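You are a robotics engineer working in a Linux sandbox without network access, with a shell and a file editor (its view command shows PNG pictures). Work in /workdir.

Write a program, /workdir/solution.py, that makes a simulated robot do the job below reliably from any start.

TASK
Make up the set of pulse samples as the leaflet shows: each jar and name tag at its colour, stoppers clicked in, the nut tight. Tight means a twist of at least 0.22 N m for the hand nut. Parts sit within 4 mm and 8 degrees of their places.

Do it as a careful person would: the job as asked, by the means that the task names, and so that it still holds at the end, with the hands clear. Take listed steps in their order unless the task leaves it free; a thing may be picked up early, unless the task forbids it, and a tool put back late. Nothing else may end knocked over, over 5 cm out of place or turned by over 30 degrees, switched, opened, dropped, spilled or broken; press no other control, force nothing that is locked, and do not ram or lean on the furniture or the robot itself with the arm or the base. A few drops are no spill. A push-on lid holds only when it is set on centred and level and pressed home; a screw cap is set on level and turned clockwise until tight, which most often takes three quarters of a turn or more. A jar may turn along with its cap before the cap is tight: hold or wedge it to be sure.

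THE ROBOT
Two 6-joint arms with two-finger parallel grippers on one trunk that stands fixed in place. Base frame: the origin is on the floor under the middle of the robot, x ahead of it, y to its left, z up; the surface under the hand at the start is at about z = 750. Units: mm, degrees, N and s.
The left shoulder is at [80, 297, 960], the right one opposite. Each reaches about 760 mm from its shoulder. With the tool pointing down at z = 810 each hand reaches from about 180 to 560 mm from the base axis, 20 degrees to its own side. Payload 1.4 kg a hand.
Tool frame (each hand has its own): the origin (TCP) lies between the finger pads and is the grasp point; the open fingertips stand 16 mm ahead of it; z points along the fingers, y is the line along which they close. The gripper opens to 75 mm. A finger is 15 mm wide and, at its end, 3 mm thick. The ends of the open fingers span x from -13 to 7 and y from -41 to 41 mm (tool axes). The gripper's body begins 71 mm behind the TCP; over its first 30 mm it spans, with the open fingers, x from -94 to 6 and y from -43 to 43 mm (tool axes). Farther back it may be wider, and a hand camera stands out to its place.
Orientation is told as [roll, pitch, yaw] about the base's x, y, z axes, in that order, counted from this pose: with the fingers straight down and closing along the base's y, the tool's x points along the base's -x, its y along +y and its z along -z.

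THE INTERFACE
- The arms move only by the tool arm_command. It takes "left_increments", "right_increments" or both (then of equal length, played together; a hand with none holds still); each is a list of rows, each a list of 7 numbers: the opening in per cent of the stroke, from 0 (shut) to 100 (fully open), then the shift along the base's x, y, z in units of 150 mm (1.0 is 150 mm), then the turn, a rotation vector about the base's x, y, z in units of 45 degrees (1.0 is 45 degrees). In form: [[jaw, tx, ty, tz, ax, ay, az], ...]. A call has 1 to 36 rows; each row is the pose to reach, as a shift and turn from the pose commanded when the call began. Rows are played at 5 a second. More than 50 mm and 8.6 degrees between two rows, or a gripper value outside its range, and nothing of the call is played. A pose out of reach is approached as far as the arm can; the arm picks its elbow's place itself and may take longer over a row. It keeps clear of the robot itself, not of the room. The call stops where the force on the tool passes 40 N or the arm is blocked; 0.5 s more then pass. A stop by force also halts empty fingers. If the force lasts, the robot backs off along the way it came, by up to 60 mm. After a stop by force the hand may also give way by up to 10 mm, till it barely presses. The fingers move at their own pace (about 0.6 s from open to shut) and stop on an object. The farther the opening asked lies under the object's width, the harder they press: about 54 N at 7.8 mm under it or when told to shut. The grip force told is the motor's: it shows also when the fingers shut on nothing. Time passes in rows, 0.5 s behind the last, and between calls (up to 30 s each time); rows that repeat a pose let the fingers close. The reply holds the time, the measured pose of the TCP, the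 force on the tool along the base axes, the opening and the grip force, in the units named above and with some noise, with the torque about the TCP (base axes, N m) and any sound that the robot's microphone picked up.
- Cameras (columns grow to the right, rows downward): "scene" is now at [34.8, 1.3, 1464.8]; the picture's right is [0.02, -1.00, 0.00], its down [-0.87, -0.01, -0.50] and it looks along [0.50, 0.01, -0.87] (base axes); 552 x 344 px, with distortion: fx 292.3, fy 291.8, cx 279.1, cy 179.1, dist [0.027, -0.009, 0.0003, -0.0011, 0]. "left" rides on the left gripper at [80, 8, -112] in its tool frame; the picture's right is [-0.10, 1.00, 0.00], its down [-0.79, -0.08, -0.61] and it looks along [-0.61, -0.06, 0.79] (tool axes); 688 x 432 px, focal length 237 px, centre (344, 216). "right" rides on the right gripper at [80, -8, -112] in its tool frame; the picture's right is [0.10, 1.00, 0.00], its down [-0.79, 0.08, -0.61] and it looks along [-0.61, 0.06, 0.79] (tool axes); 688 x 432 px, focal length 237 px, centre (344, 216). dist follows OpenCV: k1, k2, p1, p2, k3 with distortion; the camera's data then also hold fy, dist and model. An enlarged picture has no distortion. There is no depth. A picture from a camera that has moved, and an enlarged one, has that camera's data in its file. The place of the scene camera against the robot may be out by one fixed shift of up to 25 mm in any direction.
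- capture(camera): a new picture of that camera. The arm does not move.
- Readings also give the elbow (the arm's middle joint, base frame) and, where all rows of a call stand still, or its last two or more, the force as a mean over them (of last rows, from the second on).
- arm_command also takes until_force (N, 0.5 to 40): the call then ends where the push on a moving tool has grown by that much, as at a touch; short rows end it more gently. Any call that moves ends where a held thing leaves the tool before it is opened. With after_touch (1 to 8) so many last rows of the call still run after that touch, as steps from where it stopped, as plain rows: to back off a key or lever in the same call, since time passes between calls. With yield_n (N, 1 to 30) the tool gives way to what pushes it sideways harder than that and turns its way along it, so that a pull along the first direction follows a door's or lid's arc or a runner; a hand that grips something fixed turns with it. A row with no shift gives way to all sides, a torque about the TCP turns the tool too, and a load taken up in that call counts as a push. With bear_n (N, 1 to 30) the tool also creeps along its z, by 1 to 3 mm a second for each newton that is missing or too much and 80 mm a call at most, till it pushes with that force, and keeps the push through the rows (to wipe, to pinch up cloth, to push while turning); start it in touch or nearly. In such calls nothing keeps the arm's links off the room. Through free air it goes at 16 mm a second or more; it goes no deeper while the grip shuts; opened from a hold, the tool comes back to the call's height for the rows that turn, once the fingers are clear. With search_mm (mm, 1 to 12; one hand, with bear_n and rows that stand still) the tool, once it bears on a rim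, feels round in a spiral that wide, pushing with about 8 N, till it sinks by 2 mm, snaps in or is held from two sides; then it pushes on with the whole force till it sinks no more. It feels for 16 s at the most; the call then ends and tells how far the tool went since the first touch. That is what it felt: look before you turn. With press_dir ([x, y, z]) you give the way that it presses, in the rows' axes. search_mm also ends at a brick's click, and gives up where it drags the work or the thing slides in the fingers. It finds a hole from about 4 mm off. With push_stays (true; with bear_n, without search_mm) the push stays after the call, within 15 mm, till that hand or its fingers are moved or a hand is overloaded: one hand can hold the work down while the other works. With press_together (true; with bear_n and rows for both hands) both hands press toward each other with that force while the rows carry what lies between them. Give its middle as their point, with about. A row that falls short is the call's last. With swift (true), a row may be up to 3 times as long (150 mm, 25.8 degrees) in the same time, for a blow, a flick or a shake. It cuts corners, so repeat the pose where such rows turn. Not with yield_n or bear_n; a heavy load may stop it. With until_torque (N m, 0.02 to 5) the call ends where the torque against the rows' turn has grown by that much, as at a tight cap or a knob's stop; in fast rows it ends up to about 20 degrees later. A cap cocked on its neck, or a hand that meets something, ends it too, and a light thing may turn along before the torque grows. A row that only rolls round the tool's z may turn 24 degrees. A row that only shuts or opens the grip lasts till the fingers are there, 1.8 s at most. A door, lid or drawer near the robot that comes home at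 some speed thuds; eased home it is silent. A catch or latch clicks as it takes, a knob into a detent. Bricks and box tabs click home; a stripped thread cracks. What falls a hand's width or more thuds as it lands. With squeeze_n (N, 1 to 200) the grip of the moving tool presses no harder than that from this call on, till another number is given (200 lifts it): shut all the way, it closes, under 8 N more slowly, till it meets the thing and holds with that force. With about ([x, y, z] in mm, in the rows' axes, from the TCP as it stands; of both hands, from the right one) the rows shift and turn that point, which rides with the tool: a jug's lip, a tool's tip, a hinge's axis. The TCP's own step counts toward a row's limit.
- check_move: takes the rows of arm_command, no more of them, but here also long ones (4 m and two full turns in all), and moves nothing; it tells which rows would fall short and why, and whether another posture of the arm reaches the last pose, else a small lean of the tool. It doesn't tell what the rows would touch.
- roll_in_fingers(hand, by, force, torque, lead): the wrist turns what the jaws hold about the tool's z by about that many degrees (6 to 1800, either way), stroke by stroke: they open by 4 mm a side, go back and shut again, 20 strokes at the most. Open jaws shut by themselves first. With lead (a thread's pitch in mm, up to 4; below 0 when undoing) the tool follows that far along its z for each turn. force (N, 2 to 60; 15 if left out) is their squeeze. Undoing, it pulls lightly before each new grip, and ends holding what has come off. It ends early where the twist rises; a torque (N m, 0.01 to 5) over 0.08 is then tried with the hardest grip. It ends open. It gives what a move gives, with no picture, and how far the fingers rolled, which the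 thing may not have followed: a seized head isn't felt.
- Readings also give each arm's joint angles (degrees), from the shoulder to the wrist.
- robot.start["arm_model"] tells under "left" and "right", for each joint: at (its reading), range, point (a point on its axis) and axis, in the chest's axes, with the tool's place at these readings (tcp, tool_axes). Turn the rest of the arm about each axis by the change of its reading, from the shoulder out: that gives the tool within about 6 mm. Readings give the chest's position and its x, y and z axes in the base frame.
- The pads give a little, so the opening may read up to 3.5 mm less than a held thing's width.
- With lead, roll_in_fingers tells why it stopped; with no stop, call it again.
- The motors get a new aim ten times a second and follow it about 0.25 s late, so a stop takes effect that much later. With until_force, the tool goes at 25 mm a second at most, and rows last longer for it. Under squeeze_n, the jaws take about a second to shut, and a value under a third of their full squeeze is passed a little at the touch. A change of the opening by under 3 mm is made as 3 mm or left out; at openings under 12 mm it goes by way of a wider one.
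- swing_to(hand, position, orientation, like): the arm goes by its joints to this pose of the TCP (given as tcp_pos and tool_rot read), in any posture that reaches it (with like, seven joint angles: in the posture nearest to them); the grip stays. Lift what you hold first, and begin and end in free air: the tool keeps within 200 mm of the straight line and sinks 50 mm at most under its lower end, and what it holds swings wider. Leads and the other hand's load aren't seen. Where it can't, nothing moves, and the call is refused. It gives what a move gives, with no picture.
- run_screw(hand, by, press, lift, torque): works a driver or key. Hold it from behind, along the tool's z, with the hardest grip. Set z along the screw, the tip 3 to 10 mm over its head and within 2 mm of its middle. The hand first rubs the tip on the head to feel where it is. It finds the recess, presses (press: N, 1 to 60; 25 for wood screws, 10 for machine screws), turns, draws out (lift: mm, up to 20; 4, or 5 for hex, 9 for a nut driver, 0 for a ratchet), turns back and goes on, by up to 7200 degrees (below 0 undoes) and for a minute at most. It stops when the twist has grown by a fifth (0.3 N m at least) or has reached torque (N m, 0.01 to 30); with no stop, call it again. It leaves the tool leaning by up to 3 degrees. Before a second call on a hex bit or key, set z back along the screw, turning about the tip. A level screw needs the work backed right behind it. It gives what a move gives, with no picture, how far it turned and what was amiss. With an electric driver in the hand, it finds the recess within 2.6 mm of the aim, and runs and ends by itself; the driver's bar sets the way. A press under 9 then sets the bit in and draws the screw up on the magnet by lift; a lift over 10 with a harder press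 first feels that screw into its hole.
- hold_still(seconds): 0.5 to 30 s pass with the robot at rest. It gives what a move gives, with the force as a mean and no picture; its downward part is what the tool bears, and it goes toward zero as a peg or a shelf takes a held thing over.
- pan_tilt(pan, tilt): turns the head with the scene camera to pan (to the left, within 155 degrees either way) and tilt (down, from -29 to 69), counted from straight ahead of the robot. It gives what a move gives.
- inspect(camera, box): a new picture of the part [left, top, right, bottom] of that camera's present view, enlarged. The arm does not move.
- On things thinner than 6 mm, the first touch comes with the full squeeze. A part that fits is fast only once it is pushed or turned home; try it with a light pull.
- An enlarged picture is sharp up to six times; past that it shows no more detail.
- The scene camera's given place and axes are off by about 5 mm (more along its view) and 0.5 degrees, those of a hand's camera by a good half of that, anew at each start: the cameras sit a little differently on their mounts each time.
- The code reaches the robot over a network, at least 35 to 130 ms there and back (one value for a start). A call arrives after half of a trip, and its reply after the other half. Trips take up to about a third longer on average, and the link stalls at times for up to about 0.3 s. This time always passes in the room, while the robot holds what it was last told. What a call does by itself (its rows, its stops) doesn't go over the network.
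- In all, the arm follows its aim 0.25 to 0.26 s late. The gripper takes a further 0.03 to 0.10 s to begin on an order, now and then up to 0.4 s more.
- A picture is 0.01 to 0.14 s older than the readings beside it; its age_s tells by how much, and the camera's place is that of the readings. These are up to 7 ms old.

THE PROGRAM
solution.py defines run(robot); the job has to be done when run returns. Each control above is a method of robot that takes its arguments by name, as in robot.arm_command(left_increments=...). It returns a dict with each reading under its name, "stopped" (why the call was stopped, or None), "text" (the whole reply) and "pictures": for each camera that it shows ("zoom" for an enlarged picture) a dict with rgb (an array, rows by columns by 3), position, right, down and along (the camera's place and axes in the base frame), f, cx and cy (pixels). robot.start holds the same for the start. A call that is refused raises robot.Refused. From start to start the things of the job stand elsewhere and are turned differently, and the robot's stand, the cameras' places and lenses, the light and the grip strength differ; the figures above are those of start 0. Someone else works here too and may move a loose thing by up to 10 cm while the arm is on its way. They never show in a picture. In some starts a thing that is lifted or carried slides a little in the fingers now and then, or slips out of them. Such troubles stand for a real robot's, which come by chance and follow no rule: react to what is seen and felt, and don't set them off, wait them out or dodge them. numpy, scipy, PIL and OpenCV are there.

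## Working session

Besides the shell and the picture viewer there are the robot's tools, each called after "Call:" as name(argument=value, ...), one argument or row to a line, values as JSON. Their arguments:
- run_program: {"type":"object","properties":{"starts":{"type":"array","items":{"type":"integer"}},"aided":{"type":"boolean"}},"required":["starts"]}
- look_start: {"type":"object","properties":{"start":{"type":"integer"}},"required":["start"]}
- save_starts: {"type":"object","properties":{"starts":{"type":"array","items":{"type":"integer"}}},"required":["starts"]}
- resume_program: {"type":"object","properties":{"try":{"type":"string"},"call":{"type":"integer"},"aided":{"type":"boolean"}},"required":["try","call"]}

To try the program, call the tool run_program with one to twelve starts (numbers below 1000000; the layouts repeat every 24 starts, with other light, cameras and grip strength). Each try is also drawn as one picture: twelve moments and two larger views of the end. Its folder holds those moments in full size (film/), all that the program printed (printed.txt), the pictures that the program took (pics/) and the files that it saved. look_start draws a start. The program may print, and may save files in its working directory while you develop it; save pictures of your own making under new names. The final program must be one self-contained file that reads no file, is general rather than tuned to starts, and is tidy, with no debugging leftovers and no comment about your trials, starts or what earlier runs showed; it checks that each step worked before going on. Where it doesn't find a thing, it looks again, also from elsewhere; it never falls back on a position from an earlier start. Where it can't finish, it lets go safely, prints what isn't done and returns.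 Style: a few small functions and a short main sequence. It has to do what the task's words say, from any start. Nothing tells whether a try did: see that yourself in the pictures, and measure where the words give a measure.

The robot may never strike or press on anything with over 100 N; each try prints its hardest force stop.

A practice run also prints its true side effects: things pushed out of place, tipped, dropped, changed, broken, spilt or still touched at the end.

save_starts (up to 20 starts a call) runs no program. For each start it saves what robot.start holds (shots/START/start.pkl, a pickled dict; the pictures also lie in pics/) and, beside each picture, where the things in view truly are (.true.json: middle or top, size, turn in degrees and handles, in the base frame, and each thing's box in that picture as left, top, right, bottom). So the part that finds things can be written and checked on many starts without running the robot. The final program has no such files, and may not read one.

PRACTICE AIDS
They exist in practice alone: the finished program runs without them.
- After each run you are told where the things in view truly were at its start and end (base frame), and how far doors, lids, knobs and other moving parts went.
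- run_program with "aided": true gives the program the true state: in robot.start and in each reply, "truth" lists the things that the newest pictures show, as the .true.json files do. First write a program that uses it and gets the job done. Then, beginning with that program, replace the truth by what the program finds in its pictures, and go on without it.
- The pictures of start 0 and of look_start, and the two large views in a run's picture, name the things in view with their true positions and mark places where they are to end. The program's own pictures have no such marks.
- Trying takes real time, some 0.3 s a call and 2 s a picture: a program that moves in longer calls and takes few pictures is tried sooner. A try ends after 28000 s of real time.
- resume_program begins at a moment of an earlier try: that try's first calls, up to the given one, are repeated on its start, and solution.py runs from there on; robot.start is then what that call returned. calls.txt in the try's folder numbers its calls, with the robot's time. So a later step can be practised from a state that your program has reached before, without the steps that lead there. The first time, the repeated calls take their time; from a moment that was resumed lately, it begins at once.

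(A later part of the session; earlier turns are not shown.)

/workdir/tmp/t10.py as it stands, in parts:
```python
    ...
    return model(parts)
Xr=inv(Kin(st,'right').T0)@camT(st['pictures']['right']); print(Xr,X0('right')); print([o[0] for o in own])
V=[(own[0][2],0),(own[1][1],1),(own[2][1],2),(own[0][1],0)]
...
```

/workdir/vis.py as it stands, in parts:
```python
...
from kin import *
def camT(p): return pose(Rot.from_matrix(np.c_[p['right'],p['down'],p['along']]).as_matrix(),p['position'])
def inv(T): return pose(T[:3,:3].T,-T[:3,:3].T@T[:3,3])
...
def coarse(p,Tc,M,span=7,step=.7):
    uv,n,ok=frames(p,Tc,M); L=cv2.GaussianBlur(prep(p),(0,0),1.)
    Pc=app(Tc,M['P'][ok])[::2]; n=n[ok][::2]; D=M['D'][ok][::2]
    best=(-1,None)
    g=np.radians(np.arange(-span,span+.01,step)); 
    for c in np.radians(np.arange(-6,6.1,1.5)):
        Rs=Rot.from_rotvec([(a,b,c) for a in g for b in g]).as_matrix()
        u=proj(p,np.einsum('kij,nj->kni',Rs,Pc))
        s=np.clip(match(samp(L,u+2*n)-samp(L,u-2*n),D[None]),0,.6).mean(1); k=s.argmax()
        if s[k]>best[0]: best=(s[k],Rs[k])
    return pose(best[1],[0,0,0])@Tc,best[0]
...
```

View /workdir/tmp/a.png

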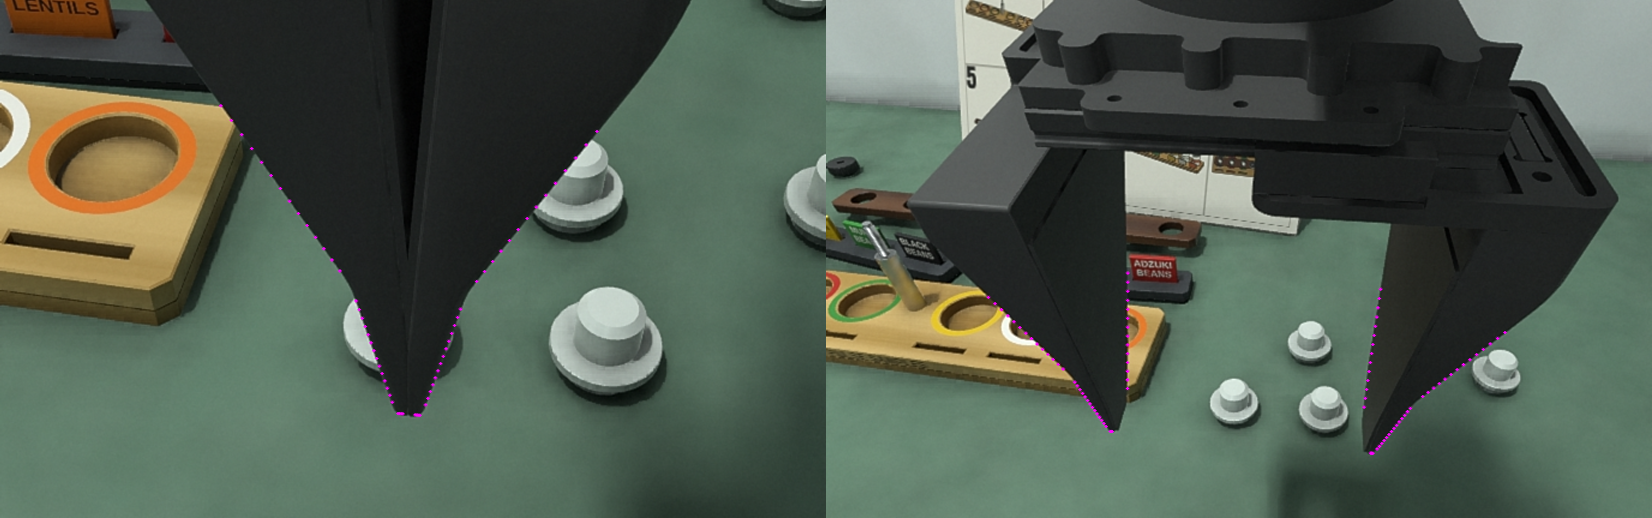

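```bash
cd /workdir; mkdir -p src
cat > src/a_base.py <<'EOF'
"""Makes up the pulse sample set: jars, stoppers, name tags, keeper bar and hand nut.

Lengths are in mm and poses are 4x4 matrices. The pose of a part is that of the middle of its foot.
Each arm is calibrated by looking at the tray, and every grasp and fit is steered by its hand camera.
"""
import cv2
import numpy as np
from scipy.optimize import least_squares

TABLE = 750.0
TRAY_TOP = 769.5
COLOURS = ("black", "red", "green", "yellow", "white", "orange")
POCKET_Y = dict(zip(COLOURS, (182.0, 116.0, 50.0, -50.0, -116.0, -182.0)))
SLOT_X = -46.0
RGB = dict(black=(52, 53, 55), red=(158, 48, 48), green=(58, 135, 62), yellow=(185, 155, 35),
           white=(195, 195, 185), orange=(190, 95, 35), wood=(165, 130, 72), flank=(100, 80, 38),
           mat=(80, 110, 90), slot=(55, 38, 15), brown=(90, 58, 44), finger=(35, 35, 35))
DOWN = np.diag([-1.0, 1.0, -1.0, 1.0])
DEG = np.pi / 180


class Trouble(Exception):
    """A step that did not work."""


# ---------------------------------------------------------------- geometry

def pose(shift=(0, 0, 0), turn=(0, 0, 0)):
    """The pose with this shift and rotation vector."""
    result = np.eye(4)
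    result[:3, :3] = cv2.Rodrigues(np.array(turn, float))[0]
    result[:3, 3] = shift
    return result


def at(x=0.0, y=0.0, z=0.0, yaw=0.0):
    return pose((x, y, z), (0, 0, yaw))


def rotvec(matrix):
    r = matrix[:3, :3]
    axis = np.array([r[2, 1] - r[1, 2], r[0, 2] - r[2, 0], r[1, 0] - r[0, 1]]) / 2
    sine = np.linalg.norm(axis)
    return axis * np.arctan2(sine, (np.trace(r) - 1) / 2) / max(sine, 1e-12)


def yaw_of(matrix):
    return np.arctan2(matrix[1, 0], matrix[0, 0])


def inverse(matrix):
    return np.linalg.inv(matrix)


def apply(matrix, points):
    return np.asarray(points, float) @ matrix[:3, :3].T + matrix[:3, 3]


def gap(start, goal):
    """The shift and rotation vector that lead from one pose to another, in the outer frame."""
    return np.r_[goal[:3, 3] - start[:3, 3], rotvec(goal[:3, :3] @ start[:3, :3].T)]


def moved(start, step):
    result = pose(start[:3, 3] + step[:3], step[3:])
    result[:3, :3] = result[:3, :3] @ start[:3, :3]
    return result


def raised(matrix, height):
    return at(z=height) @ matrix


def frame(axes, origin):
    """The pose whose axes come nearest to these three rounded ones."""
    u, _, v = np.linalg.svd(np.transpose(axes))
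    result = pose(origin)
    result[:3, :3] = u @ v
    return result


def from_angles(position, angles):
    roll, pitch, yaw = np.radians(angles)
    return at(*position, yaw) @ pose(turn=(0, pitch, 0)) @ pose(turn=(roll, 0, 0)) @ DOWN


def to_angles(matrix):
    r = matrix @ DOWN
    return np.degrees([np.arctan2(r[2, 1], r[2, 2]), -np.arcsin(r[2, 0]), yaw_of(r)])


def pointing(position, heading, tilt):
    """A tool pose whose fingers point down, tilted forward along the heading."""
    return at(*position, heading) @ pose(turn=(0, -tilt, 0)) @ DOWN


EOF
cat > src/b_vision.py <<'EOF'
# ---------------------------------------------------------------- pictures

def shade(name):
    return np.log(np.array(RGB[name]) + 12.0)


def camera_pose(picture):
    return frame([picture["right"], picture["down"], picture["along"]], picture["position"])


def project(lens, points):
    """Pixels of points given in the camera's frame."""
    x, y = np.moveaxis(points[..., :2] / np.maximum(points[..., 2:], 1.0), -1, 0)
    if "dist" in lens:
        k1, k2, p1, p2, k3 = lens["dist"]
        r = np.minimum(x * x + y * y, 2.5)
        g = 1 + k1 * r + k2 * r ** 2 + k3 * r ** 3
        x, y = x * g + 2 * p1 * x * y + p2 * (r + 2 * x * x), y * g + p1 * (r + 2 * y * y) + 2 * p2 * x * y
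    return np.stack([x * lens["f"] + lens["cx"], y * lens.get("fy", lens["f"]) + lens["cy"]], -1) - 0.5


def enlarge(robot, camera, middle, zoom):
    """An enlarged picture around a point given in the camera's frame."""
    lens = robot.start["pictures"][camera]
    size = np.array(lens["rgb"].shape[1::-1])
    half = size / zoom / 2
    centre = np.clip(project(lens, middle), half, size - half)
    box = [int(round(v)) for v in np.r_[centre - half, centre + half]]
    return robot.inspect(camera=camera, box=box)["pictures"]["zoom"]


def finger_back(z):
    """How far the wedge of a finger reaches along the tool's x."""
    return np.interp(z, [-48, -35, -14, 16], [-94, -68, -38, -7])


def finger_thickness(z):
    return np.interp(z, [-48, -12, 16], [22, 7, 2.5])


class View:
    """A picture in log colour with its camera's pose; for a hand camera also the tool's pose and opening."""

    def __init__(self, picture, camera, tool=None, opening=0.0):
        self.lens, self.camera, self.tool, self.opening = picture, camera, tool, opening
        self.image = cv2.GaussianBlur(np.log(picture["rgb"].astype(np.float32) + 12), (0, 0), 0.7)
        self.eye = camera[:3, 3]

    def pixels(self, points):
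        return project(self.lens, apply(inverse(self.camera), points))

    def scale(self, point):
        """Pixels to the millimetre at a point."""
        return self.lens["f"] / max(apply(inverse(self.camera), point)[2], 30.0)

    def sample(self, pixels, image=None):
        image = self.image if image is None else image
        grid = pixels.astype(np.float32)
        return cv2.remap(image, grid[..., 0], grid[..., 1], cv2.INTER_LINEAR, borderMode=cv2.BORDER_REPLICATE)

    def shows(self, points):
        """Which points are inside the picture and not behind the gripper."""
        pixels = self.pixels(points)
        seen = (pixels > 3).all(-1) & (pixels < np.array(self.image.shape[1::-1]) - 4).all(-1)
        seen &= apply(inverse(self.camera), points)[..., 2] > 20
        if self.tool is not None:
            eye, ends = apply(inverse(self.tool), self.eye), apply(inverse(self.tool), points)
            for level in (-90, -75, -62, -50, -40, -30, -22, -15, -8, -2, 4, 9, 13, 17):
                share = (level - eye[2]) / np.maximum(ends[..., 2] - eye[2], 1e-3)
                x, y, _ = np.moveaxis(eye + share[..., None] * (ends - eye), -1, 0)
                side = np.abs(y) - self.opening / 2
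                solid = (side > -1.5) & (side < finger_thickness(level) + 3) if level > -60 else side < 25
                seen &= ~(solid & (share < 1) & (x < 8) & (x > finger_back(level) - 2))
        return seen


# ---------------------------------------------------------------- outlines and their fit

def arc(centre, radius, count, first=0.0, last=360.0, outward=1):
    """Edge points, each with its tangent and the way out of the face that it bounds."""
    angle = np.radians(first + (last - first) * (np.arange(count) + 0.5) / count)
    ray = np.c_[np.cos(angle), np.sin(angle), 0 * angle]
    return np.stack([np.array(centre) + radius * ray, np.cross([0, 0, 1], ray), outward * ray], 1)


def line(first, last, outward, count):
    first, along = np.array(first, float), np.subtract(last, first)
    return np.array([(first + along * (k + 0.5) / count, along / np.linalg.norm(along), outward)
                     for k in range(count)])


def between(edges, inside, outside):
    """Edges with the change of colour that is to be met across them."""
    change = np.broadcast_to(shade(outside) - shade(inside), (len(edges), 1, 3))
    return np.concatenate([edges, change], 1)


def tray_outline():
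    parts = [between(line((34.6, -212, 0), (34.6, 212, 0), (1, 0, 0), 50), "wood", "mat"),
             between(line((-61, -212, -1), (-61, 212, -1), (-1, 0, 0), 60), "wood", "flank")]
    for colour, y in POCKET_Y.items():
        parts += [between(arc((0, y, 0), 30.85, 48), colour, "wood"),
                  between(arc((0, y, 0), 25.15, 24), "wood", colour)]
        for s in (1, -1):
            x, z = SLOT_X + 3.15 * s, -0.7 - 0.3 * s
            parts += [between(line((x, y - 20, z), (x, y + 20, z), (s, 0, 0), 10), "slot", "wood"),
                      between(line((-48, y + 22.7 * s, -0.8), (-44, y + 22.7 * s, -0.8), (0, s, 0), 3),
                              "slot", "wood")]
    parts += [between(line((-52, 221.6 * s, -0.2), (26, 221.6 * s, -0.2), (0, s, 0), 16), "wood", "mat")
              for s in (1, -1)]
    return np.concatenate(parts)


def finger_outline():
    """The outline of the fully opened fingers, in the tool's frame."""
    parts = []
    for s in (1, -1):
        parts += [line((5.5, 40.9 * s, 14), (5.5, 45.1 * s, -9.5), (0, s, 0), 14),
                  line((5.5, 46.1 * s, -13.1), (5.3, 57.2 * s, -39.3), (0, s, 0), 14),
                  line((5.5, 39.3 * s, 15.9), (5.5, 40.2 * s, 15.9), (0, 0, 1), 4),
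                  line((-8.7, 38.1 * s, 14.6), (-37, 39.6 * s, -13.4), (0, -s, 0), 14)]
    return between(np.concatenate(parts), "finger", "mat")


TRAY = tray_outline()


def drawn(view, outline, where):
    """Pixels, outward normals in the picture and visibility of an outline at a pose."""
    points = apply(where, outline[:, 0])
    pixels = view.pixels(points)
    along, out = (view.pixels(points + 0.1 * outline[:, k] @ where[:3, :3].T) - pixels for k in (1, 2))
    normals = np.c_[along[:, 1], -along[:, 0]]
    normals *= np.sign((normals * out).sum(1, keepdims=True)) / (np.linalg.norm(normals, axis=1)[:, None] + 1e-12)
    return pixels, normals, view.shows(points)


def likeness(change, wanted):
    """How much of the wanted change of colour a change holds, less what it holds besides."""
    size = np.linalg.norm(wanted, axis=-1)
    along = (change * wanted).sum(-1) / size
    return (along - np.sqrt(np.maximum((change ** 2).sum(-1) - along ** 2, 0))) / size


def find_edges(view, pixels, normals, wanted, reach, face=None):
    """Where the edge lies along each normal, and whether it is a clear one.

    An edge is the wanted change of colour or, given a map of the face's colour, any step out of that face.
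    """
    steps = np.arange(-2 * int(reach + 3), 2 * int(reach + 3) + 1) / 2
    spots = pixels[:, None] + steps[:, None] * normals[:, None]
    profile = view.sample(spots)
    change = profile[:, 6:] - profile[:, :-6]
    if face is None:
        score = np.minimum(likeness(change, wanted[:, None]), 1.2)
    else:
        member = view.sample(spots, face)
        step = np.tanh(np.linalg.norm(change, axis=2) / 0.35)
        score = step * member[:, :-6] * (1 - 0.4 * member[:, 6:])
    best = np.argmax(score * (1 - 0.3 * (steps[3:-3] / reach) ** 2), 1)
    rows = np.arange(len(best))
    slope = (np.diff(np.exp(profile), axis=1) * change[rows, best][:, None]).sum(2)
    middles = steps[:-1] + 0.25
    weight = np.maximum(slope, 0) ** 2 * (np.abs(middles - steps[best + 3][:, None]) < 2.1)
    return (weight * middles).sum(1) / (weight.sum(1) + 1e-9), score[rows, best] > 0.2


def fit(view, outline, guess, spread, reaches=(8, 5, 3, 2), face=None):
    """The pose at which an outline lies on the picture's edges, and the share and number of points that do.

    spread tells how far each of the guess's six freedoms may be off (mm, degrees), in the thing's own axes.
    """
    stiffness = (0.5 / (np.array(spread, float) * [1, 1, 1, DEG, DEG, DEG])) ** 2
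    where, good, seen = guess, np.zeros(0), np.zeros(0)
    for reach in reaches:
        pixels, normals, seen = drawn(view, outline, where)
        if seen.sum() < 10:
            return guess, 0.0, 0
        offset, clear = find_edges(view, pixels[seen], normals[seen], outline[seen, -1], reach, face)
        targets = (pixels[seen] + offset[:, None] * normals[seen])[clear]
        normals, points = normals[seen][clear], outline[seen, 0][clear]
        for _ in range(4):
            now = view.pixels(apply(where, points))
            error = ((targets - now) * normals).sum(1)
            pull = np.transpose([((view.pixels(apply(where, points + 0.1 * axis)) - now) * normals).sum(1) * 10
                                 for axis in np.eye(3)])
            rows = np.c_[pull, np.cross(points, pull)]
            weight = 1 / (1 + (error / (0.25 * reach)) ** 2) ** 2
            drift = inverse(guess) @ where
            step = np.linalg.solve(rows.T @ (rows * weight[:, None]) + np.diag(stiffness),
                                   rows.T @ (error * weight) - stiffness * np.r_[drift[:3, 3], rotvec(drift)])
            where = where @ pose(step[:3], step[3:])
        good = np.abs(error) < 0.45 * reach
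    return where, good.sum() / seen.sum(), int(good.sum())


def swivel(view, outline, guess, span):
    """The guess, turned about the camera by up to span degrees to where the outline matches best."""
    _, normals, seen = drawn(view, outline, guess)
    keep = np.flatnonzero(seen)[::2]
    if len(keep) < 10:
        return guess
    points = apply(inverse(view.camera) @ guess, outline[keep, 0])
    image, offset = cv2.GaussianBlur(view.image, (0, 0), 1.0), 2 * normals[keep]
    grid = np.arange(-span, span + 0.01, 160 / view.lens["f"]) * DEG
    best, best_turn = -1.0, None
    for roll in np.arange(-span, span + 0.01, 1.5) * DEG:
        turns = np.array([pose(turn=(a, b, roll)) for a in grid for b in grid])
        pixels = project(view.lens, np.einsum("kij,nj->kni", turns[:, :3, :3], points))
        change = view.sample(pixels + offset, image) - view.sample(pixels - offset, image)
        score = np.clip(likeness(change, outline[keep, 3]), 0, 0.6).mean(1)
        if score.max() > best:
            best, best_turn = score.max(), turns[score.argmax()]
    return view.camera @ best_turn @ inverse(view.camera) @ guess


EOF
cat > src/c_arm.py <<'EOF'
# ---------------------------------------------------------------- an arm

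class Arm:
    """One arm: its chain of joints, the errors of that chain, and moves that allow for the joints' friction."""

    JOINTS = [0, 1, 3, 4, 5, 6]
    # How far off each may be: base shift and turn, joint zeros, tool shift and turn, and the joints' play.
    DOUBT = np.r_[15, 15, 10, np.radians([0.6, 0.6, 0.1, 3, 1, 1, 3, 3, 3]), 1, 1, 1,
                  np.radians([0.3, 0.3, 0.3] + [0.04] * 6)]
    PLAY = np.radians([0.14, 0.04, 0.03, 0.06, 0.07, 0.09])

    def __init__(self, robot, name):
        self.robot, self.name, self.side = robot, name, 1 if name == "left" else -1
        model = robot.start["arm_model"][name]
        chest = frame(robot.start["chest axes"], robot.start["chest position"])
        self.zero = np.radians(model["at"])[self.JOINTS]
        self.limits = np.radians(model["range"])[self.JOINTS]
        self.points = apply(chest, model["point"])[self.JOINTS]
        axes = np.array(model["axis"])[self.JOINTS] @ chest[:3, :3].T
        self.axes = axes / np.linalg.norm(axes, axis=1)[:, None]
        self.home = chest @ frame(model["tool_axes"], model["tcp"])
        self.read_mount = inverse(self.home) @ camera_pose(robot.start["pictures"][name])
        self.mount = self.read_mount
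        self.errors, self.sightings = np.zeros(len(self.DOUBT)), []
        self.friction = np.radians([[0.5, 1.2, 1.1, 0.8, 0.7, 0.7]] * 2)
        self.way, self.jaw, self.parked = np.zeros(6), 100.0, False
        self.note(robot.start)
        self.command = self.chain(self.joints)[0]

    def chain(self, joints):
        """The pose that the robot reads at these joint angles, and its Jacobian."""
        link, axes, points = np.eye(4), [], []
        for axis, point, angle in zip(self.axes, self.points, joints - self.zero):
            axes.append(link[:3, :3] @ axis)
            points.append(apply(link, point))
            step = pose(turn=axis * angle)
            step[:3, 3] = point - step[:3, :3] @ point
            link = link @ step
        link = link @ self.home
        return link, np.r_[np.cross(axes, link[:3, 3] - np.array(points)).T, np.transpose(axes)]

    def unchain(self, goal, joints):
        """The joint angles that read as this pose, and how far they fall short (mm)."""
        weight = np.array([1, 1, 1, 200, 200, 200.0])
        for _ in range(25):
            now, jacobian = self.chain(joints)
            error, jacobian = gap(now, goal) * weight, jacobian * weight[:, None]
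            if np.abs(error).max() < 0.005:
                break
            step = np.linalg.solve(jacobian.T @ jacobian + 4 * np.eye(6), jacobian.T @ error)
            joints = np.clip(joints + step / max(1, np.abs(step).max() / 0.5), *self.limits.T)
        return joints, np.abs(error).max()

    def corrections(self, errors, way):
        return (pose(errors[:3], errors[3:6]), errors[6:12] - (self.PLAY + errors[18:]) * way,
                pose(errors[12:15], errors[15:18]))

    def tool(self, joints=None, way=None, errors=None):
        """Where the tool truly is, as far as the calibration knows."""
        base, zeros, flange = self.corrections(self.errors if errors is None else errors,
                                               self.way if way is None else way)
        return base @ self.chain((self.joints if joints is None else joints) + zeros)[0] @ flange

    def solve(self, goal, joints=None):
        """The joint readings that bring the tool truly to a pose, and how far they fall short (mm)."""
        base, zeros, flange = self.corrections(self.errors, self.way)
        if joints is None:
            heading = self.heading(goal[:3, 3])
            joints = np.r_[-self.side * heading, np.radians([45, 65, 55, 90, 0])]
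        joints, short = self.unchain(inverse(base) @ goal @ inverse(flange), joints + zeros)
        return joints - zeros, short

    def heading(self, point):
        return np.arctan2(point[1] - self.points[0, 1], point[0] - self.points[0, 0])

    def note(self, reply):
        """Takes in the readings of a reply."""
        read = from_angles(reply[self.name + "_tcp_pos"], reply[self.name + "_tool_rot"])
        self.joints = self.unchain(read, np.radians(reply[self.name + "_joint angles"])[self.JOINTS])[0]
        self.width = reply[self.name + "_width"]

    def play(self, commands, jaws=None, **options):
        """Plays commanded joint angles, one row each, and returns the last reply."""
        poses = [self.chain(joints)[0] for joints in commands]
        jaws = [self.jaw] * len(poses) if jaws is None else jaws
        rows, last = [], self.command
        for goal, jaw in zip(poses, jaws):
            step = gap(last, goal)
            count = int(max(np.linalg.norm(step[:3]) / 45, np.linalg.norm(step[3:]) / (8 * DEG))) + 1
            rows += [(moved(last, step * (k + 1) / count), jaw) for k in range(count)]
            last = goal
        self.parked = False
        for first in range(0, len(rows), 36):
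            steps = [[float(jaw), *(gap(self.command, goal) / np.repeat([150, 45 * DEG], 3)).tolist()]
                     for goal, jaw in rows[first:first + 36]]
            reply = self.robot.arm_command(**{self.name + "_increments": steps}, **options)
            self.note(reply)
            self.command, self.jaw = rows[first:first + 36][-1]
            if reply["stopped"]:
                self.command = self.chain(self.joints)[0]
                break
        return reply

    def follow(self, path, hold=4, free=True, **options):
        """Leads the joints along a path, each commanded ahead by what its friction will take."""
        commands, last, push = [], self.joints, np.zeros(6)
        for joints in path:
            push = np.clip(push + (joints - last) / (0.08 * DEG), -1, 1)
            self.way = np.clip(self.way + (joints - last) / self.PLAY, -1, 1)
            commands.append(joints + push * np.where(push > 0, *self.friction))
            last = joints
        before = self.joints
        reply = self.play(commands + commands[-1:] * hold, **options)
        if free and hold >= 3 and not reply["stopped"]:
            lag = np.clip((commands[-1] - self.joints) * push, 0.1 * DEG, 4 * DEG)
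            slid = np.abs(self.joints - before) > 0.1 * DEG
            for row, sign in enumerate((1, -1)):
                learn = (push == sign) & (slid | (np.abs(last - self.joints) > 0.15 * DEG))
                estimate = np.where(slid, lag, self.friction[row] + np.abs(last - self.joints))
                self.friction[row] += learn * 0.5 * (np.minimum(estimate, 4 * DEG) - self.friction[row])
        return reply

    def route(self, goals, pace):
        """Joint angles along straight lines through the goals, easing in and out of each."""
        path, start, joints = [], self.tool(), self.joints
        for goal in goals:
            step = gap(start, goal)
            count = int(max(np.linalg.norm(step[:3]), 5 * np.linalg.norm(step[3:]) / DEG) / pace) + 1
            for share in np.arange(1, count + 1) / count:
                eased = 0.5 * share + 0.25 * (1 - np.cos(np.pi * share))
                joints, short = self.solve(moved(start, step * eased), joints)
                path.append(joints)
            if short > 3:
                raise Trouble(f"the {self.name} arm cannot reach {goal[:3, 3].round()}")
            start = goal
        return path

    def move(self, *goals, pace=25.0, **options):
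        """Takes the tool through these poses, by about pace mm a row."""
        return self.follow(self.route(goals, pace), **options)

    def trim(self, goal, within=0.5, height=1.5, angle=1.0):
        """Brings the tool exactly over a pose; the last millimetres are made by the wrist alone."""
        for _ in range(7):
            error = gap(self.tool(), goal)
            sideways, turned = np.linalg.norm(error[:2]), np.abs(error[3:]) / DEG
            if sideways > 3 or abs(error[2]) > height or turned[:2].max() > 1.5 * max(angle, 0.7):
                self.move(goal)
            elif sideways > within or turned[2] > angle:
                jacobian = self.chain(self.joints)[1][np.ix_([0, 1, 5], [3, 4, 5])]
                step = np.linalg.solve(jacobian, error[[0, 1, 5]] * [1, 1, turned[2] > angle / 2])
                self.follow([self.joints + np.r_[0, 0, 0, step]])
            else:
                break

    def open_to(self, width, **options):
        """Sets the fingers to an opening (mm) while the arm stays where it is."""
        return self.play([self.joints] * 4, [np.clip(width / 0.75, 0, 100)] * 4, **options)

    def swing(self, goal):
        """A quick move through free air, after which the commanded pose is known again."""
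        command = self.chain(self.solve(goal)[0])[0]
        self.note(self.robot.swing_to(hand=self.name, position=command[:3, 3].tolist(),
                                      orientation=to_angles(command).tolist()))
        self.command, self.parked = command, False

    def park(self):
        """Takes the hand up and out to its side, clear of the work and of the scene camera's view."""
        if not self.parked:
            here = self.tool()
            if here[2, 3] < 890:
                self.move(raised(here, 900 - here[2, 3]), hold=0)
            self.swing(pointing((110, 490 * self.side, 990), 70 * DEG * self.side, 0))
            self.parked = True

    def look(self, point=None, zoom=1.0):
        """A picture from the hand camera, enlarged around a point if one is given."""
        if point is None:
            picture = self.robot.capture(camera=self.name)["pictures"][self.name]
        else:
            picture = enlarge(self.robot, self.name, apply(inverse(self.tool() @ self.mount), point), zoom)
        self.joints = self.unchain(camera_pose(picture) @ inverse(self.read_mount), self.joints)[0]
        return View(picture, self.tool() @ self.mount, self.tool(), self.width)

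    def find_fingers(self):
        """Learns where the camera sits from its picture of the open fingers; True if they were clear."""
        view = self.look(apply(self.tool(), (0, 0, -10)), 2.6)
        bare = View(view.lens, self.read_mount)
        guess = np.eye(4)
        for reaches in ((26, 18, 12), (8, 5, 3, 3)):
            guess, share, _ = fit(bare, finger_outline(), guess, (6, 6, 6, 0.2, 0.2, 0.2), reaches)
        if share > 0.6:
            self.mount = inverse(guess) @ self.read_mount
        return share > 0.6

    def learn(self, camera):
        """Fits the arm's errors anew, with one more true pose of its camera."""
        self.sightings.append((self.joints, self.way, camera))

        def misfit(errors):
            gaps = [gap(self.tool(joints, way, errors) @ self.mount, seen) for joints, way, seen in self.sightings]
            return np.r_[(gaps / np.repeat([0.7, 0.17 * DEG], 3)).ravel(), errors / self.DOUBT]

        self.errors = least_squares(misfit, self.errors, x_scale=self.DOUBT, max_nfev=8).x


def calibrate(arm, tray):
    """Looks at the tray from a range of postures and learns the arm's errors from it."""
    # The tool's place before the tray's middle (x, y to the arm's side, z), its heading, tilt and lean.
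    stands = ((-110, 140, 170, 0, 0, 0), (-60, 200, 135, -35, 5, 12), (-110, 30, 130, 0, 20, -15),
              (-20, 40, 150, -35, 25, 0), (-150, 190, 120, 10, -8, -12), (-10, 170, 125, -50, 12, -10),
              (-70, -20, 125, 20, 22, 12), (-70, 120, 115, 25, 10, 0))
    fingers = False
    for x, y, z, heading, tilt, lean in stands:
        place = apply(tray, (x, y * arm.side, z))
        goal = pointing(place, heading * DEG * arm.side, tilt * DEG) @ pose(turn=(lean * DEG * arm.side, 0, 0))
        if arm.solve(goal)[1] > 0.1:
            continue
        if not fingers:
            arm.swing(goal)
            arm.open_to(75)
            fingers = arm.find_fingers()
            arm.jaw = 0
        arm.move(goal, hold=5)
        view = arm.look()
        guess = swivel(view, TRAY, tray, 9 if not arm.sightings else 3)
        seen, share, count = fit(view, TRAY, guess, (30, 30, 30, 6, 6, 6), (8, 6, 4, 3, 2, 2))
        if share > 0.55 and count > 200:
            arm.learn(tray @ inverse(seen) @ view.camera)
    arm.park()
    if not fingers or len(arm.sightings) < 4:
        raise Trouble(f"the {arm.name} hand camera cannot make out its fingers and the tray")


EOF
cat > src/d_scene.py <<'EOF'
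# ---------------------------------------------------------------- the scene camera

def from_above(view, xs, ys, height, image=None):
    """The picture laid onto a level plane, one row for each x and one column for each y."""
    points = np.stack(np.broadcast_arrays(xs[:, None], ys[None], height), -1)
    return view.sample(view.pixels(points), image)


def tint(colours):
    return colours - colours.mean(-1, keepdims=True)


class Head:
    """The scene camera, with the error of its given pose as far as the tray reveals it."""

    def __init__(self, robot):
        self.robot = robot
        self.shift, self.twist = np.eye(4), np.eye(4)
        self.camera = camera_pose(robot.start["pictures"]["scene"])

    def look(self, point=None, zoom=1.0):
        if point is None:
            picture = self.robot.capture(camera="scene")["pictures"]["scene"]
        else:
            picture = enlarge(self.robot, "scene", apply(inverse(self.camera), point), zoom)
        self.camera = self.shift @ camera_pose(picture) @ self.twist
        return View(picture, self.camera)

    def find_tray(self):
        """The tray's pose, from the long wood-coloured patch and then from its rings and slots."""
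        view = self.look()
        xs, ys = np.arange(250, 680, 2.0), np.arange(-480, 480, 2.0)
        top = tint(from_above(view, xs, ys, TRAY_TOP))
        top -= np.median(top, (0, 1))
        wood = cv2.morphologyEx((top @ [1, 0, -1] > 0.5).astype(np.uint8), cv2.MORPH_CLOSE, np.ones((3, 3)))
        patches = cv2.findContours(wood, cv2.RETR_EXTERNAL, cv2.CHAIN_APPROX_NONE)[0]
        for patch in sorted(patches, key=cv2.contourArea, reverse=True)[:2]:
            spots = np.argwhere(cv2.drawContours(0 * wood, [patch], 0, 1, -1)) * 2.0 + [xs[0], ys[0]]
            across = np.linalg.eigh(np.cov(spots.T))[1][:, 0]
            guess = at(*spots.mean(0), TRAY_TOP, np.arctan(across[1] / across[0])) @ at(x=16)
            view = self.look(guess[:3, 3], 2.6)
            seen, share, _ = fit(view, TRAY, swivel(view, TRAY, guess, 3), (30, 30, 20, 0.4, 0.4, 5),
                                 (8, 6, 4, 3, 2, 2))
            if share > 0.45:
                return seen
        return None

    def align(self, seen):
        """Takes the tray as level and at its true height, which corrects the camera; returns its pose."""
        tray = at(*seen[:2, 3], TRAY_TOP, yaw_of(seen))
        given = inverse(self.shift) @ self.camera @ inverse(self.twist)
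        self.camera = tray @ inverse(seen) @ self.camera
        self.shift = pose(self.camera[:3, 3] - given[:3, 3])
        self.twist = inverse(self.shift @ given) @ self.camera
        return tray


EOF
cat > build.sh <<'EOF'
#!/bin/bash
cd /workdir; cat src/*.py > core.py
EOF
chmod +x build.sh; ./build.sh
cat > solution.py <<'EOF'
import sys; sys.path.insert(0,'/workdir')
import pickle
from core import *
np.set_printoptions(precision=2,suppress=True,linewidth=200)
def run(robot):
    arms=[Arm(robot,h) for h in ('left','right')]; head=Head(robot)
    for a in arms: a.park()
    seen=head.find_tray(); tray=head.align(seen)
    print('tray',tray[:3,3],yaw_of(tray)/DEG,'shift',head.shift[:3,3],rotvec(head.twist)/DEG)
    views=[head.look()]+[head.look(apply(tray,p),2.6) for p in ((-60,380,0),(150,380,0),(120,0,0),(-60,-380,0),(150,-380,0))]
    pickle.dump((tray,[(v.lens,v.camera) for v in views]),open('survey.pkl','wb'))
    for a in arms:
        learn=a.learn
        def spy(cam,a=a,learn=learn):
            e=gap(a.tool()@a.mount,cam); print('  pre',e[:3],e[3:]/DEG); learn(cam)
        a.learn=spy
        calibrate(a,tray)
        e=a.errors; print(a.name,len(a.sightings),'base',e[:3],e[3:6]/DEG,'j',e[6:12]/DEG,'tool',e[12:15],e[15:18]/DEG,'mount',a.mount[:3,3]-a.read_mount[:3,3],'fr',a.friction.ravel()/DEG)
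EOF
```

```text
(no output)
```

Call:
run_program(
  starts=[0,13],
)

```text
start 0: the program ran to its end; ended at 78 s after 52 calls; force stops 0; side effects: none; picture: runs/009_start0/film.png
truly, at the start (base frame, mm): black sample jar middle [562.0, 396.0, 781.0], turned -13.0 degrees; black name tag middle [535.0, 73.0, 772.0], turned -100.0 degrees; red sample jar middle [294.0, 300.0, 781.0], turned 163.0 degrees; red name tag middle [543.0, -168.0, 772.0], turned -86.0 degrees; green sample jar middle [560.0, 317.0, 781.0], turned -130.0 degrees; green name tag middle [546.0, 138.0, 772.0], turned -100.0 degrees; yellow sample jar middle [604.0, 558.0, 781.0], turned 9.0 degrees; yellow name tag middle [557.0, 203.0, 772.0], turned -100.0 degrees; white sample jar middle [454.0, 320.0, 781.0], turned -173.0 degrees; white name tag middle [533.0, -36.0, 772.0], turned -86.0 degrees; orange sample jar middle [395.0, 412.0, 781.0], turned -101.0 degrees; orange name tag middle [538.0, -102.0, 772.0], turned -86.0 degrees; keeper bar middle [621.0, 18.0, 769.0], turned -90.0 degrees; small stopper middle [404.0, -270.0, 765.0], turned 65.0 degrees; small stopper middle [408.0, -339.0, 765.0], turned 80.0 degrees; small stopper middle [481.0, -323.0, 765.0], turned 33.0 degrees
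truly, at the end (base frame, mm): black sample jar middle [562.0, 396.0, 781.0], turned -13.0 degrees; black name tag middle [535.0, 73.0, 772.0], turned -100.0 degrees; red sample jar middle [294.0, 300.0, 781.0], turned 163.0 degrees; red name tag middle [543.0, -168.0, 772.0], turned -86.0 degrees; green sample jar middle [560.0, 317.0, 781.0], turned -130.0 degrees; green name tag middle [546.0, 138.0, 772.0], turned -100.0 degrees; yellow sample jar middle [604.0, 558.0, 781.0], turned 9.0 degrees; yellow name tag middle [557.0, 203.0, 772.0], turned -100.0 degrees; white sample jar middle [454.0, 320.0, 781.0], turned -173.0 degrees; white name tag middle [533.0, -36.0, 772.0], turned -86.0 degrees; orange sample jar middle [395.0, 412.0, 781.0], turned -101.0 degrees; orange name tag middle [538.0, -102.0, 772.0], turned -86.0 degrees; keeper bar middle [621.0, 18.0, 769.0], turned -90.0 degrees; small stopper middle [404.0, -270.0, 765.0], turned 65.0 degrees; small stopper middle [408.0, -339.0, 765.0], turned 80.0 degrees; small stopper middle [481.0, -323.0, 765.0], turned 33.0 degrees
tray [455.22  28.39 769.5 ] 0.1947461255647536 shift [-1.99  1.13 -2.51] [ 0.16  0.08 -0.05]
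  pre [1.47 2.94 3.94] [-2.09  3.36  1.67]
  pre [-0.91 -0.06  0.07] [-0.25 -0.09  0.05]
  pre [ 1.24  1.3  -1.17] [0.53 0.25 0.  ]
  pre [-0.19 -0.41  0.51] [ 0.13  0.31 -0.06]
  pre [ 1.55  0.12 -0.84] [-0.15 -0.29 -0.01]
  pre [ 0.39 -0.15  0.09] [-0.16  0.24 -0.04]
  pre [-0.67 -0.09  0.08] [0.17 0.17 0.08]
  pre [ 0.13 -0.47  0.77] [0.14 0.15 0.01]
left 8 base [10.81  3.85 -6.38] [ 0.29 -0.35 -0.  ] j [-1.56  0.08 -0.04  2.89 -3.63  0.05] tool [-0.88 -0.12  0.17] [ 0.02 -0.19  0.01] mount [-0.94 -1.68 -4.19] fr [0.4  1.2  0.6  0.65 0.67 0.76 0.57 1.2  1.1  0.71 0.81 0.81]
  pre [-11.52  -3.24  -7.33] [ 0.96 -3.43  3.49]
  pre [-2.22 -2.16 -1.04] [ 0.18 -0.58 -0.15]
  pre [-0.13  0.32 -0.8 ] [ 0.01  0.01 -0.05]
  pre [-0.8  -0.44 -0.18] [-0.18  0.27 -0.01]
  pre [0.89 0.39 0.35] [-0.01 -0.36  0.05]
  pre [0.38 0.07 0.64] [0.07 0.32 0.03]
  pre [-0.44 -0.44  0.6 ] [-0.22  0.45 -0.08]
  pre [-0.37 -0.17 -0.17] [-0.15  0.15  0.04]
right 8 base [-12.85  -3.89  -5.55] [-0.24 -0.27 -0.  ] j [ 0.07 -0.13 -0.45 -2.6   0.32 -3.3 ] tool [-0.15  0.19 -0.56] [ 0.1  -0.14 -0.05] mount [ 1.78 -0.47 -2.79] fr [0.32 1.09 0.48 0.88 0.92 0.69 0.38 1.41 1.01 0.83 0.82 0.66]

start 13: the program ran to its end; ended at 75 s after 52 calls; force stops 0; side effects: none; picture: runs/009_start13/film.png
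truly, at the start (base frame, mm): black sample jar middle [527.0, 325.0, 781.0], turned 172.0 degrees; black name tag middle [538.0, 0.0, 772.0], turned -89.0 degrees; red sample jar middle [312.0, 218.0, 781.0], turned -158.0 degrees; red name tag middle [543.0, -300.0, 772.0], turned -85.0 degrees; green sample jar middle [504.0, 221.0, 781.0], turned 154.0 degrees; green name tag middle [537.0, 66.0, 772.0], turned -89.0 degrees; yellow sample jar middle [455.0, 452.0, 781.0], turned -176.0 degrees; yellow name tag middle [535.0, 132.0, 772.0], turned -89.0 degrees; white sample jar middle [397.0, 217.0, 781.0], turned -174.0 degrees; white name tag middle [531.0, -169.0, 772.0], turned -85.0 degrees; orange sample jar middle [349.0, 350.0, 781.0], turned -18.0 degrees; orange name tag middle [537.0, -234.0, 772.0], turned -85.0 degrees; keeper bar middle [610.0, -182.0, 769.0], turned -88.0 degrees; small stopper middle [283.0, -362.0, 765.0], turned 177.0 degrees; small stopper middle [303.0, -464.0, 765.0], turned 176.0 degrees; small stopper middle [397.0, -428.0, 765.0], turned 170.0 degrees
truly, at the end (base frame, mm): black sample jar middle [527.0, 325.0, 781.0], turned 172.0 degrees; black name tag middle [538.0, 0.0, 772.0], turned -89.0 degrees; red sample jar middle [312.0, 218.0, 781.0], turned -158.0 degrees; red name tag middle [543.0, -300.0, 772.0], turned -85.0 degrees; green sample jar middle [504.0, 221.0, 781.0], turned 154.0 degrees; green name tag middle [537.0, 66.0, 772.0], turned -89.0 degrees; yellow sample jar middle [455.0, 452.0, 781.0], turned -176.0 degrees; yellow name tag middle [535.0, 132.0, 772.0], turned -89.0 degrees; white sample jar middle [397.0, 217.0, 781.0], turned -174.0 degrees; white name tag middle [531.0, -169.0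, 772.0], turned -85.0 degrees; orange sample jar middle [349.0, 350.0, 781.0], turned -18.0 degrees; orange name tag middle [537.0, -234.0, 772.0], turned -85.0 degrees; keeper bar middle [610.0, -182.0, 769.0], turned -88.0 degrees; small stopper middle [283.0, -362.0, 765.0], turned 177.0 degrees; small stopper middle [303.0, -464.0, 765.0], turned 176.0 degrees; small stopper middle [397.0, -428.0, 765.0], turned 170.0 degrees
tray [467.54 -59.86 769.5 ] -0.15616175392618797 shift [  5.57   0.85 -11.78] [-0.46  0.11 -0.06]
  pre [ 4.14  6.72 -5.11] [-0.9  -1.51  1.9 ]
  pre [ 1.31 -0.6   1.04] [-0.09  0.22 -0.02]
  pre [ 0.66  0.48 -2.57] [0.28 0.23 0.18]
  pre [-0.03  0.15 -0.01] [ 0.14  0.33 -0.11]
  pre [ 0.26  0.6  -0.14] [-0.01 -0.37 -0.13]
  pre [ 0.6   0.23 -0.47] [-0.33 -0.   -0.08]
  pre [-0.85  0.29 -0.12] [0.27 0.28 0.07]
  pre [-0.54  0.03 -0.04] [ 0.11  0.2  -0.  ]
left 8 base [10.89 19.26 -4.57] [ 0.48 -0.51 -0.  ] j [-0.33  0.01  0.38 -1.62 -0.71  1.55] tool [-0.26  0.49  0.08] [ 0.02 -0.23 -0.05] mount [ 0.39 -1.56  0.67] fr [0.33 1.27 0.57 0.76 0.78 0.75 0.26 1.46 1.09 0.6  0.5  0.6 ]
  pre [ 4.92 13.69 -2.86] [ 1.05 -1.11 -2.14]
  pre [-0.13 -0.09  0.14] [-0.01 -0.04 -0.11]
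  pre [-0.72 -0.9   0.23] [-0.24 -0.04 -0.03]
  pre [ 0.18 -0.58  1.12] [-0.27  0.63 -0.05]
  pre [ 0.72  0.88 -1.64] [ 0.16 -0.69  0.04]
  pre [-0.62  0.43 -0.07] [ 0.08  0.31 -0.  ]
  pre [-0.82  0.22  0.41] [-0.28  0.04 -0.16]
  pre [ 0.09 -0.16  0.35] [-0.11  0.11  0.02]
right 8 base [ 5.78  5.37 -2.73] [-0.24 -0.24  0.  ] j [-0.33  0.06  0.1  -1.21 -0.76  1.89] tool [-0.96 -0.08 -0.71] [-0.18 -0.05  0.02] mount [-0.29  0.83 -0.17] fr [0.35 1.15 0.98 0.9  0.97 0.71 0.38 1.2  1.36 0.73 0.77 0.8 ]
```

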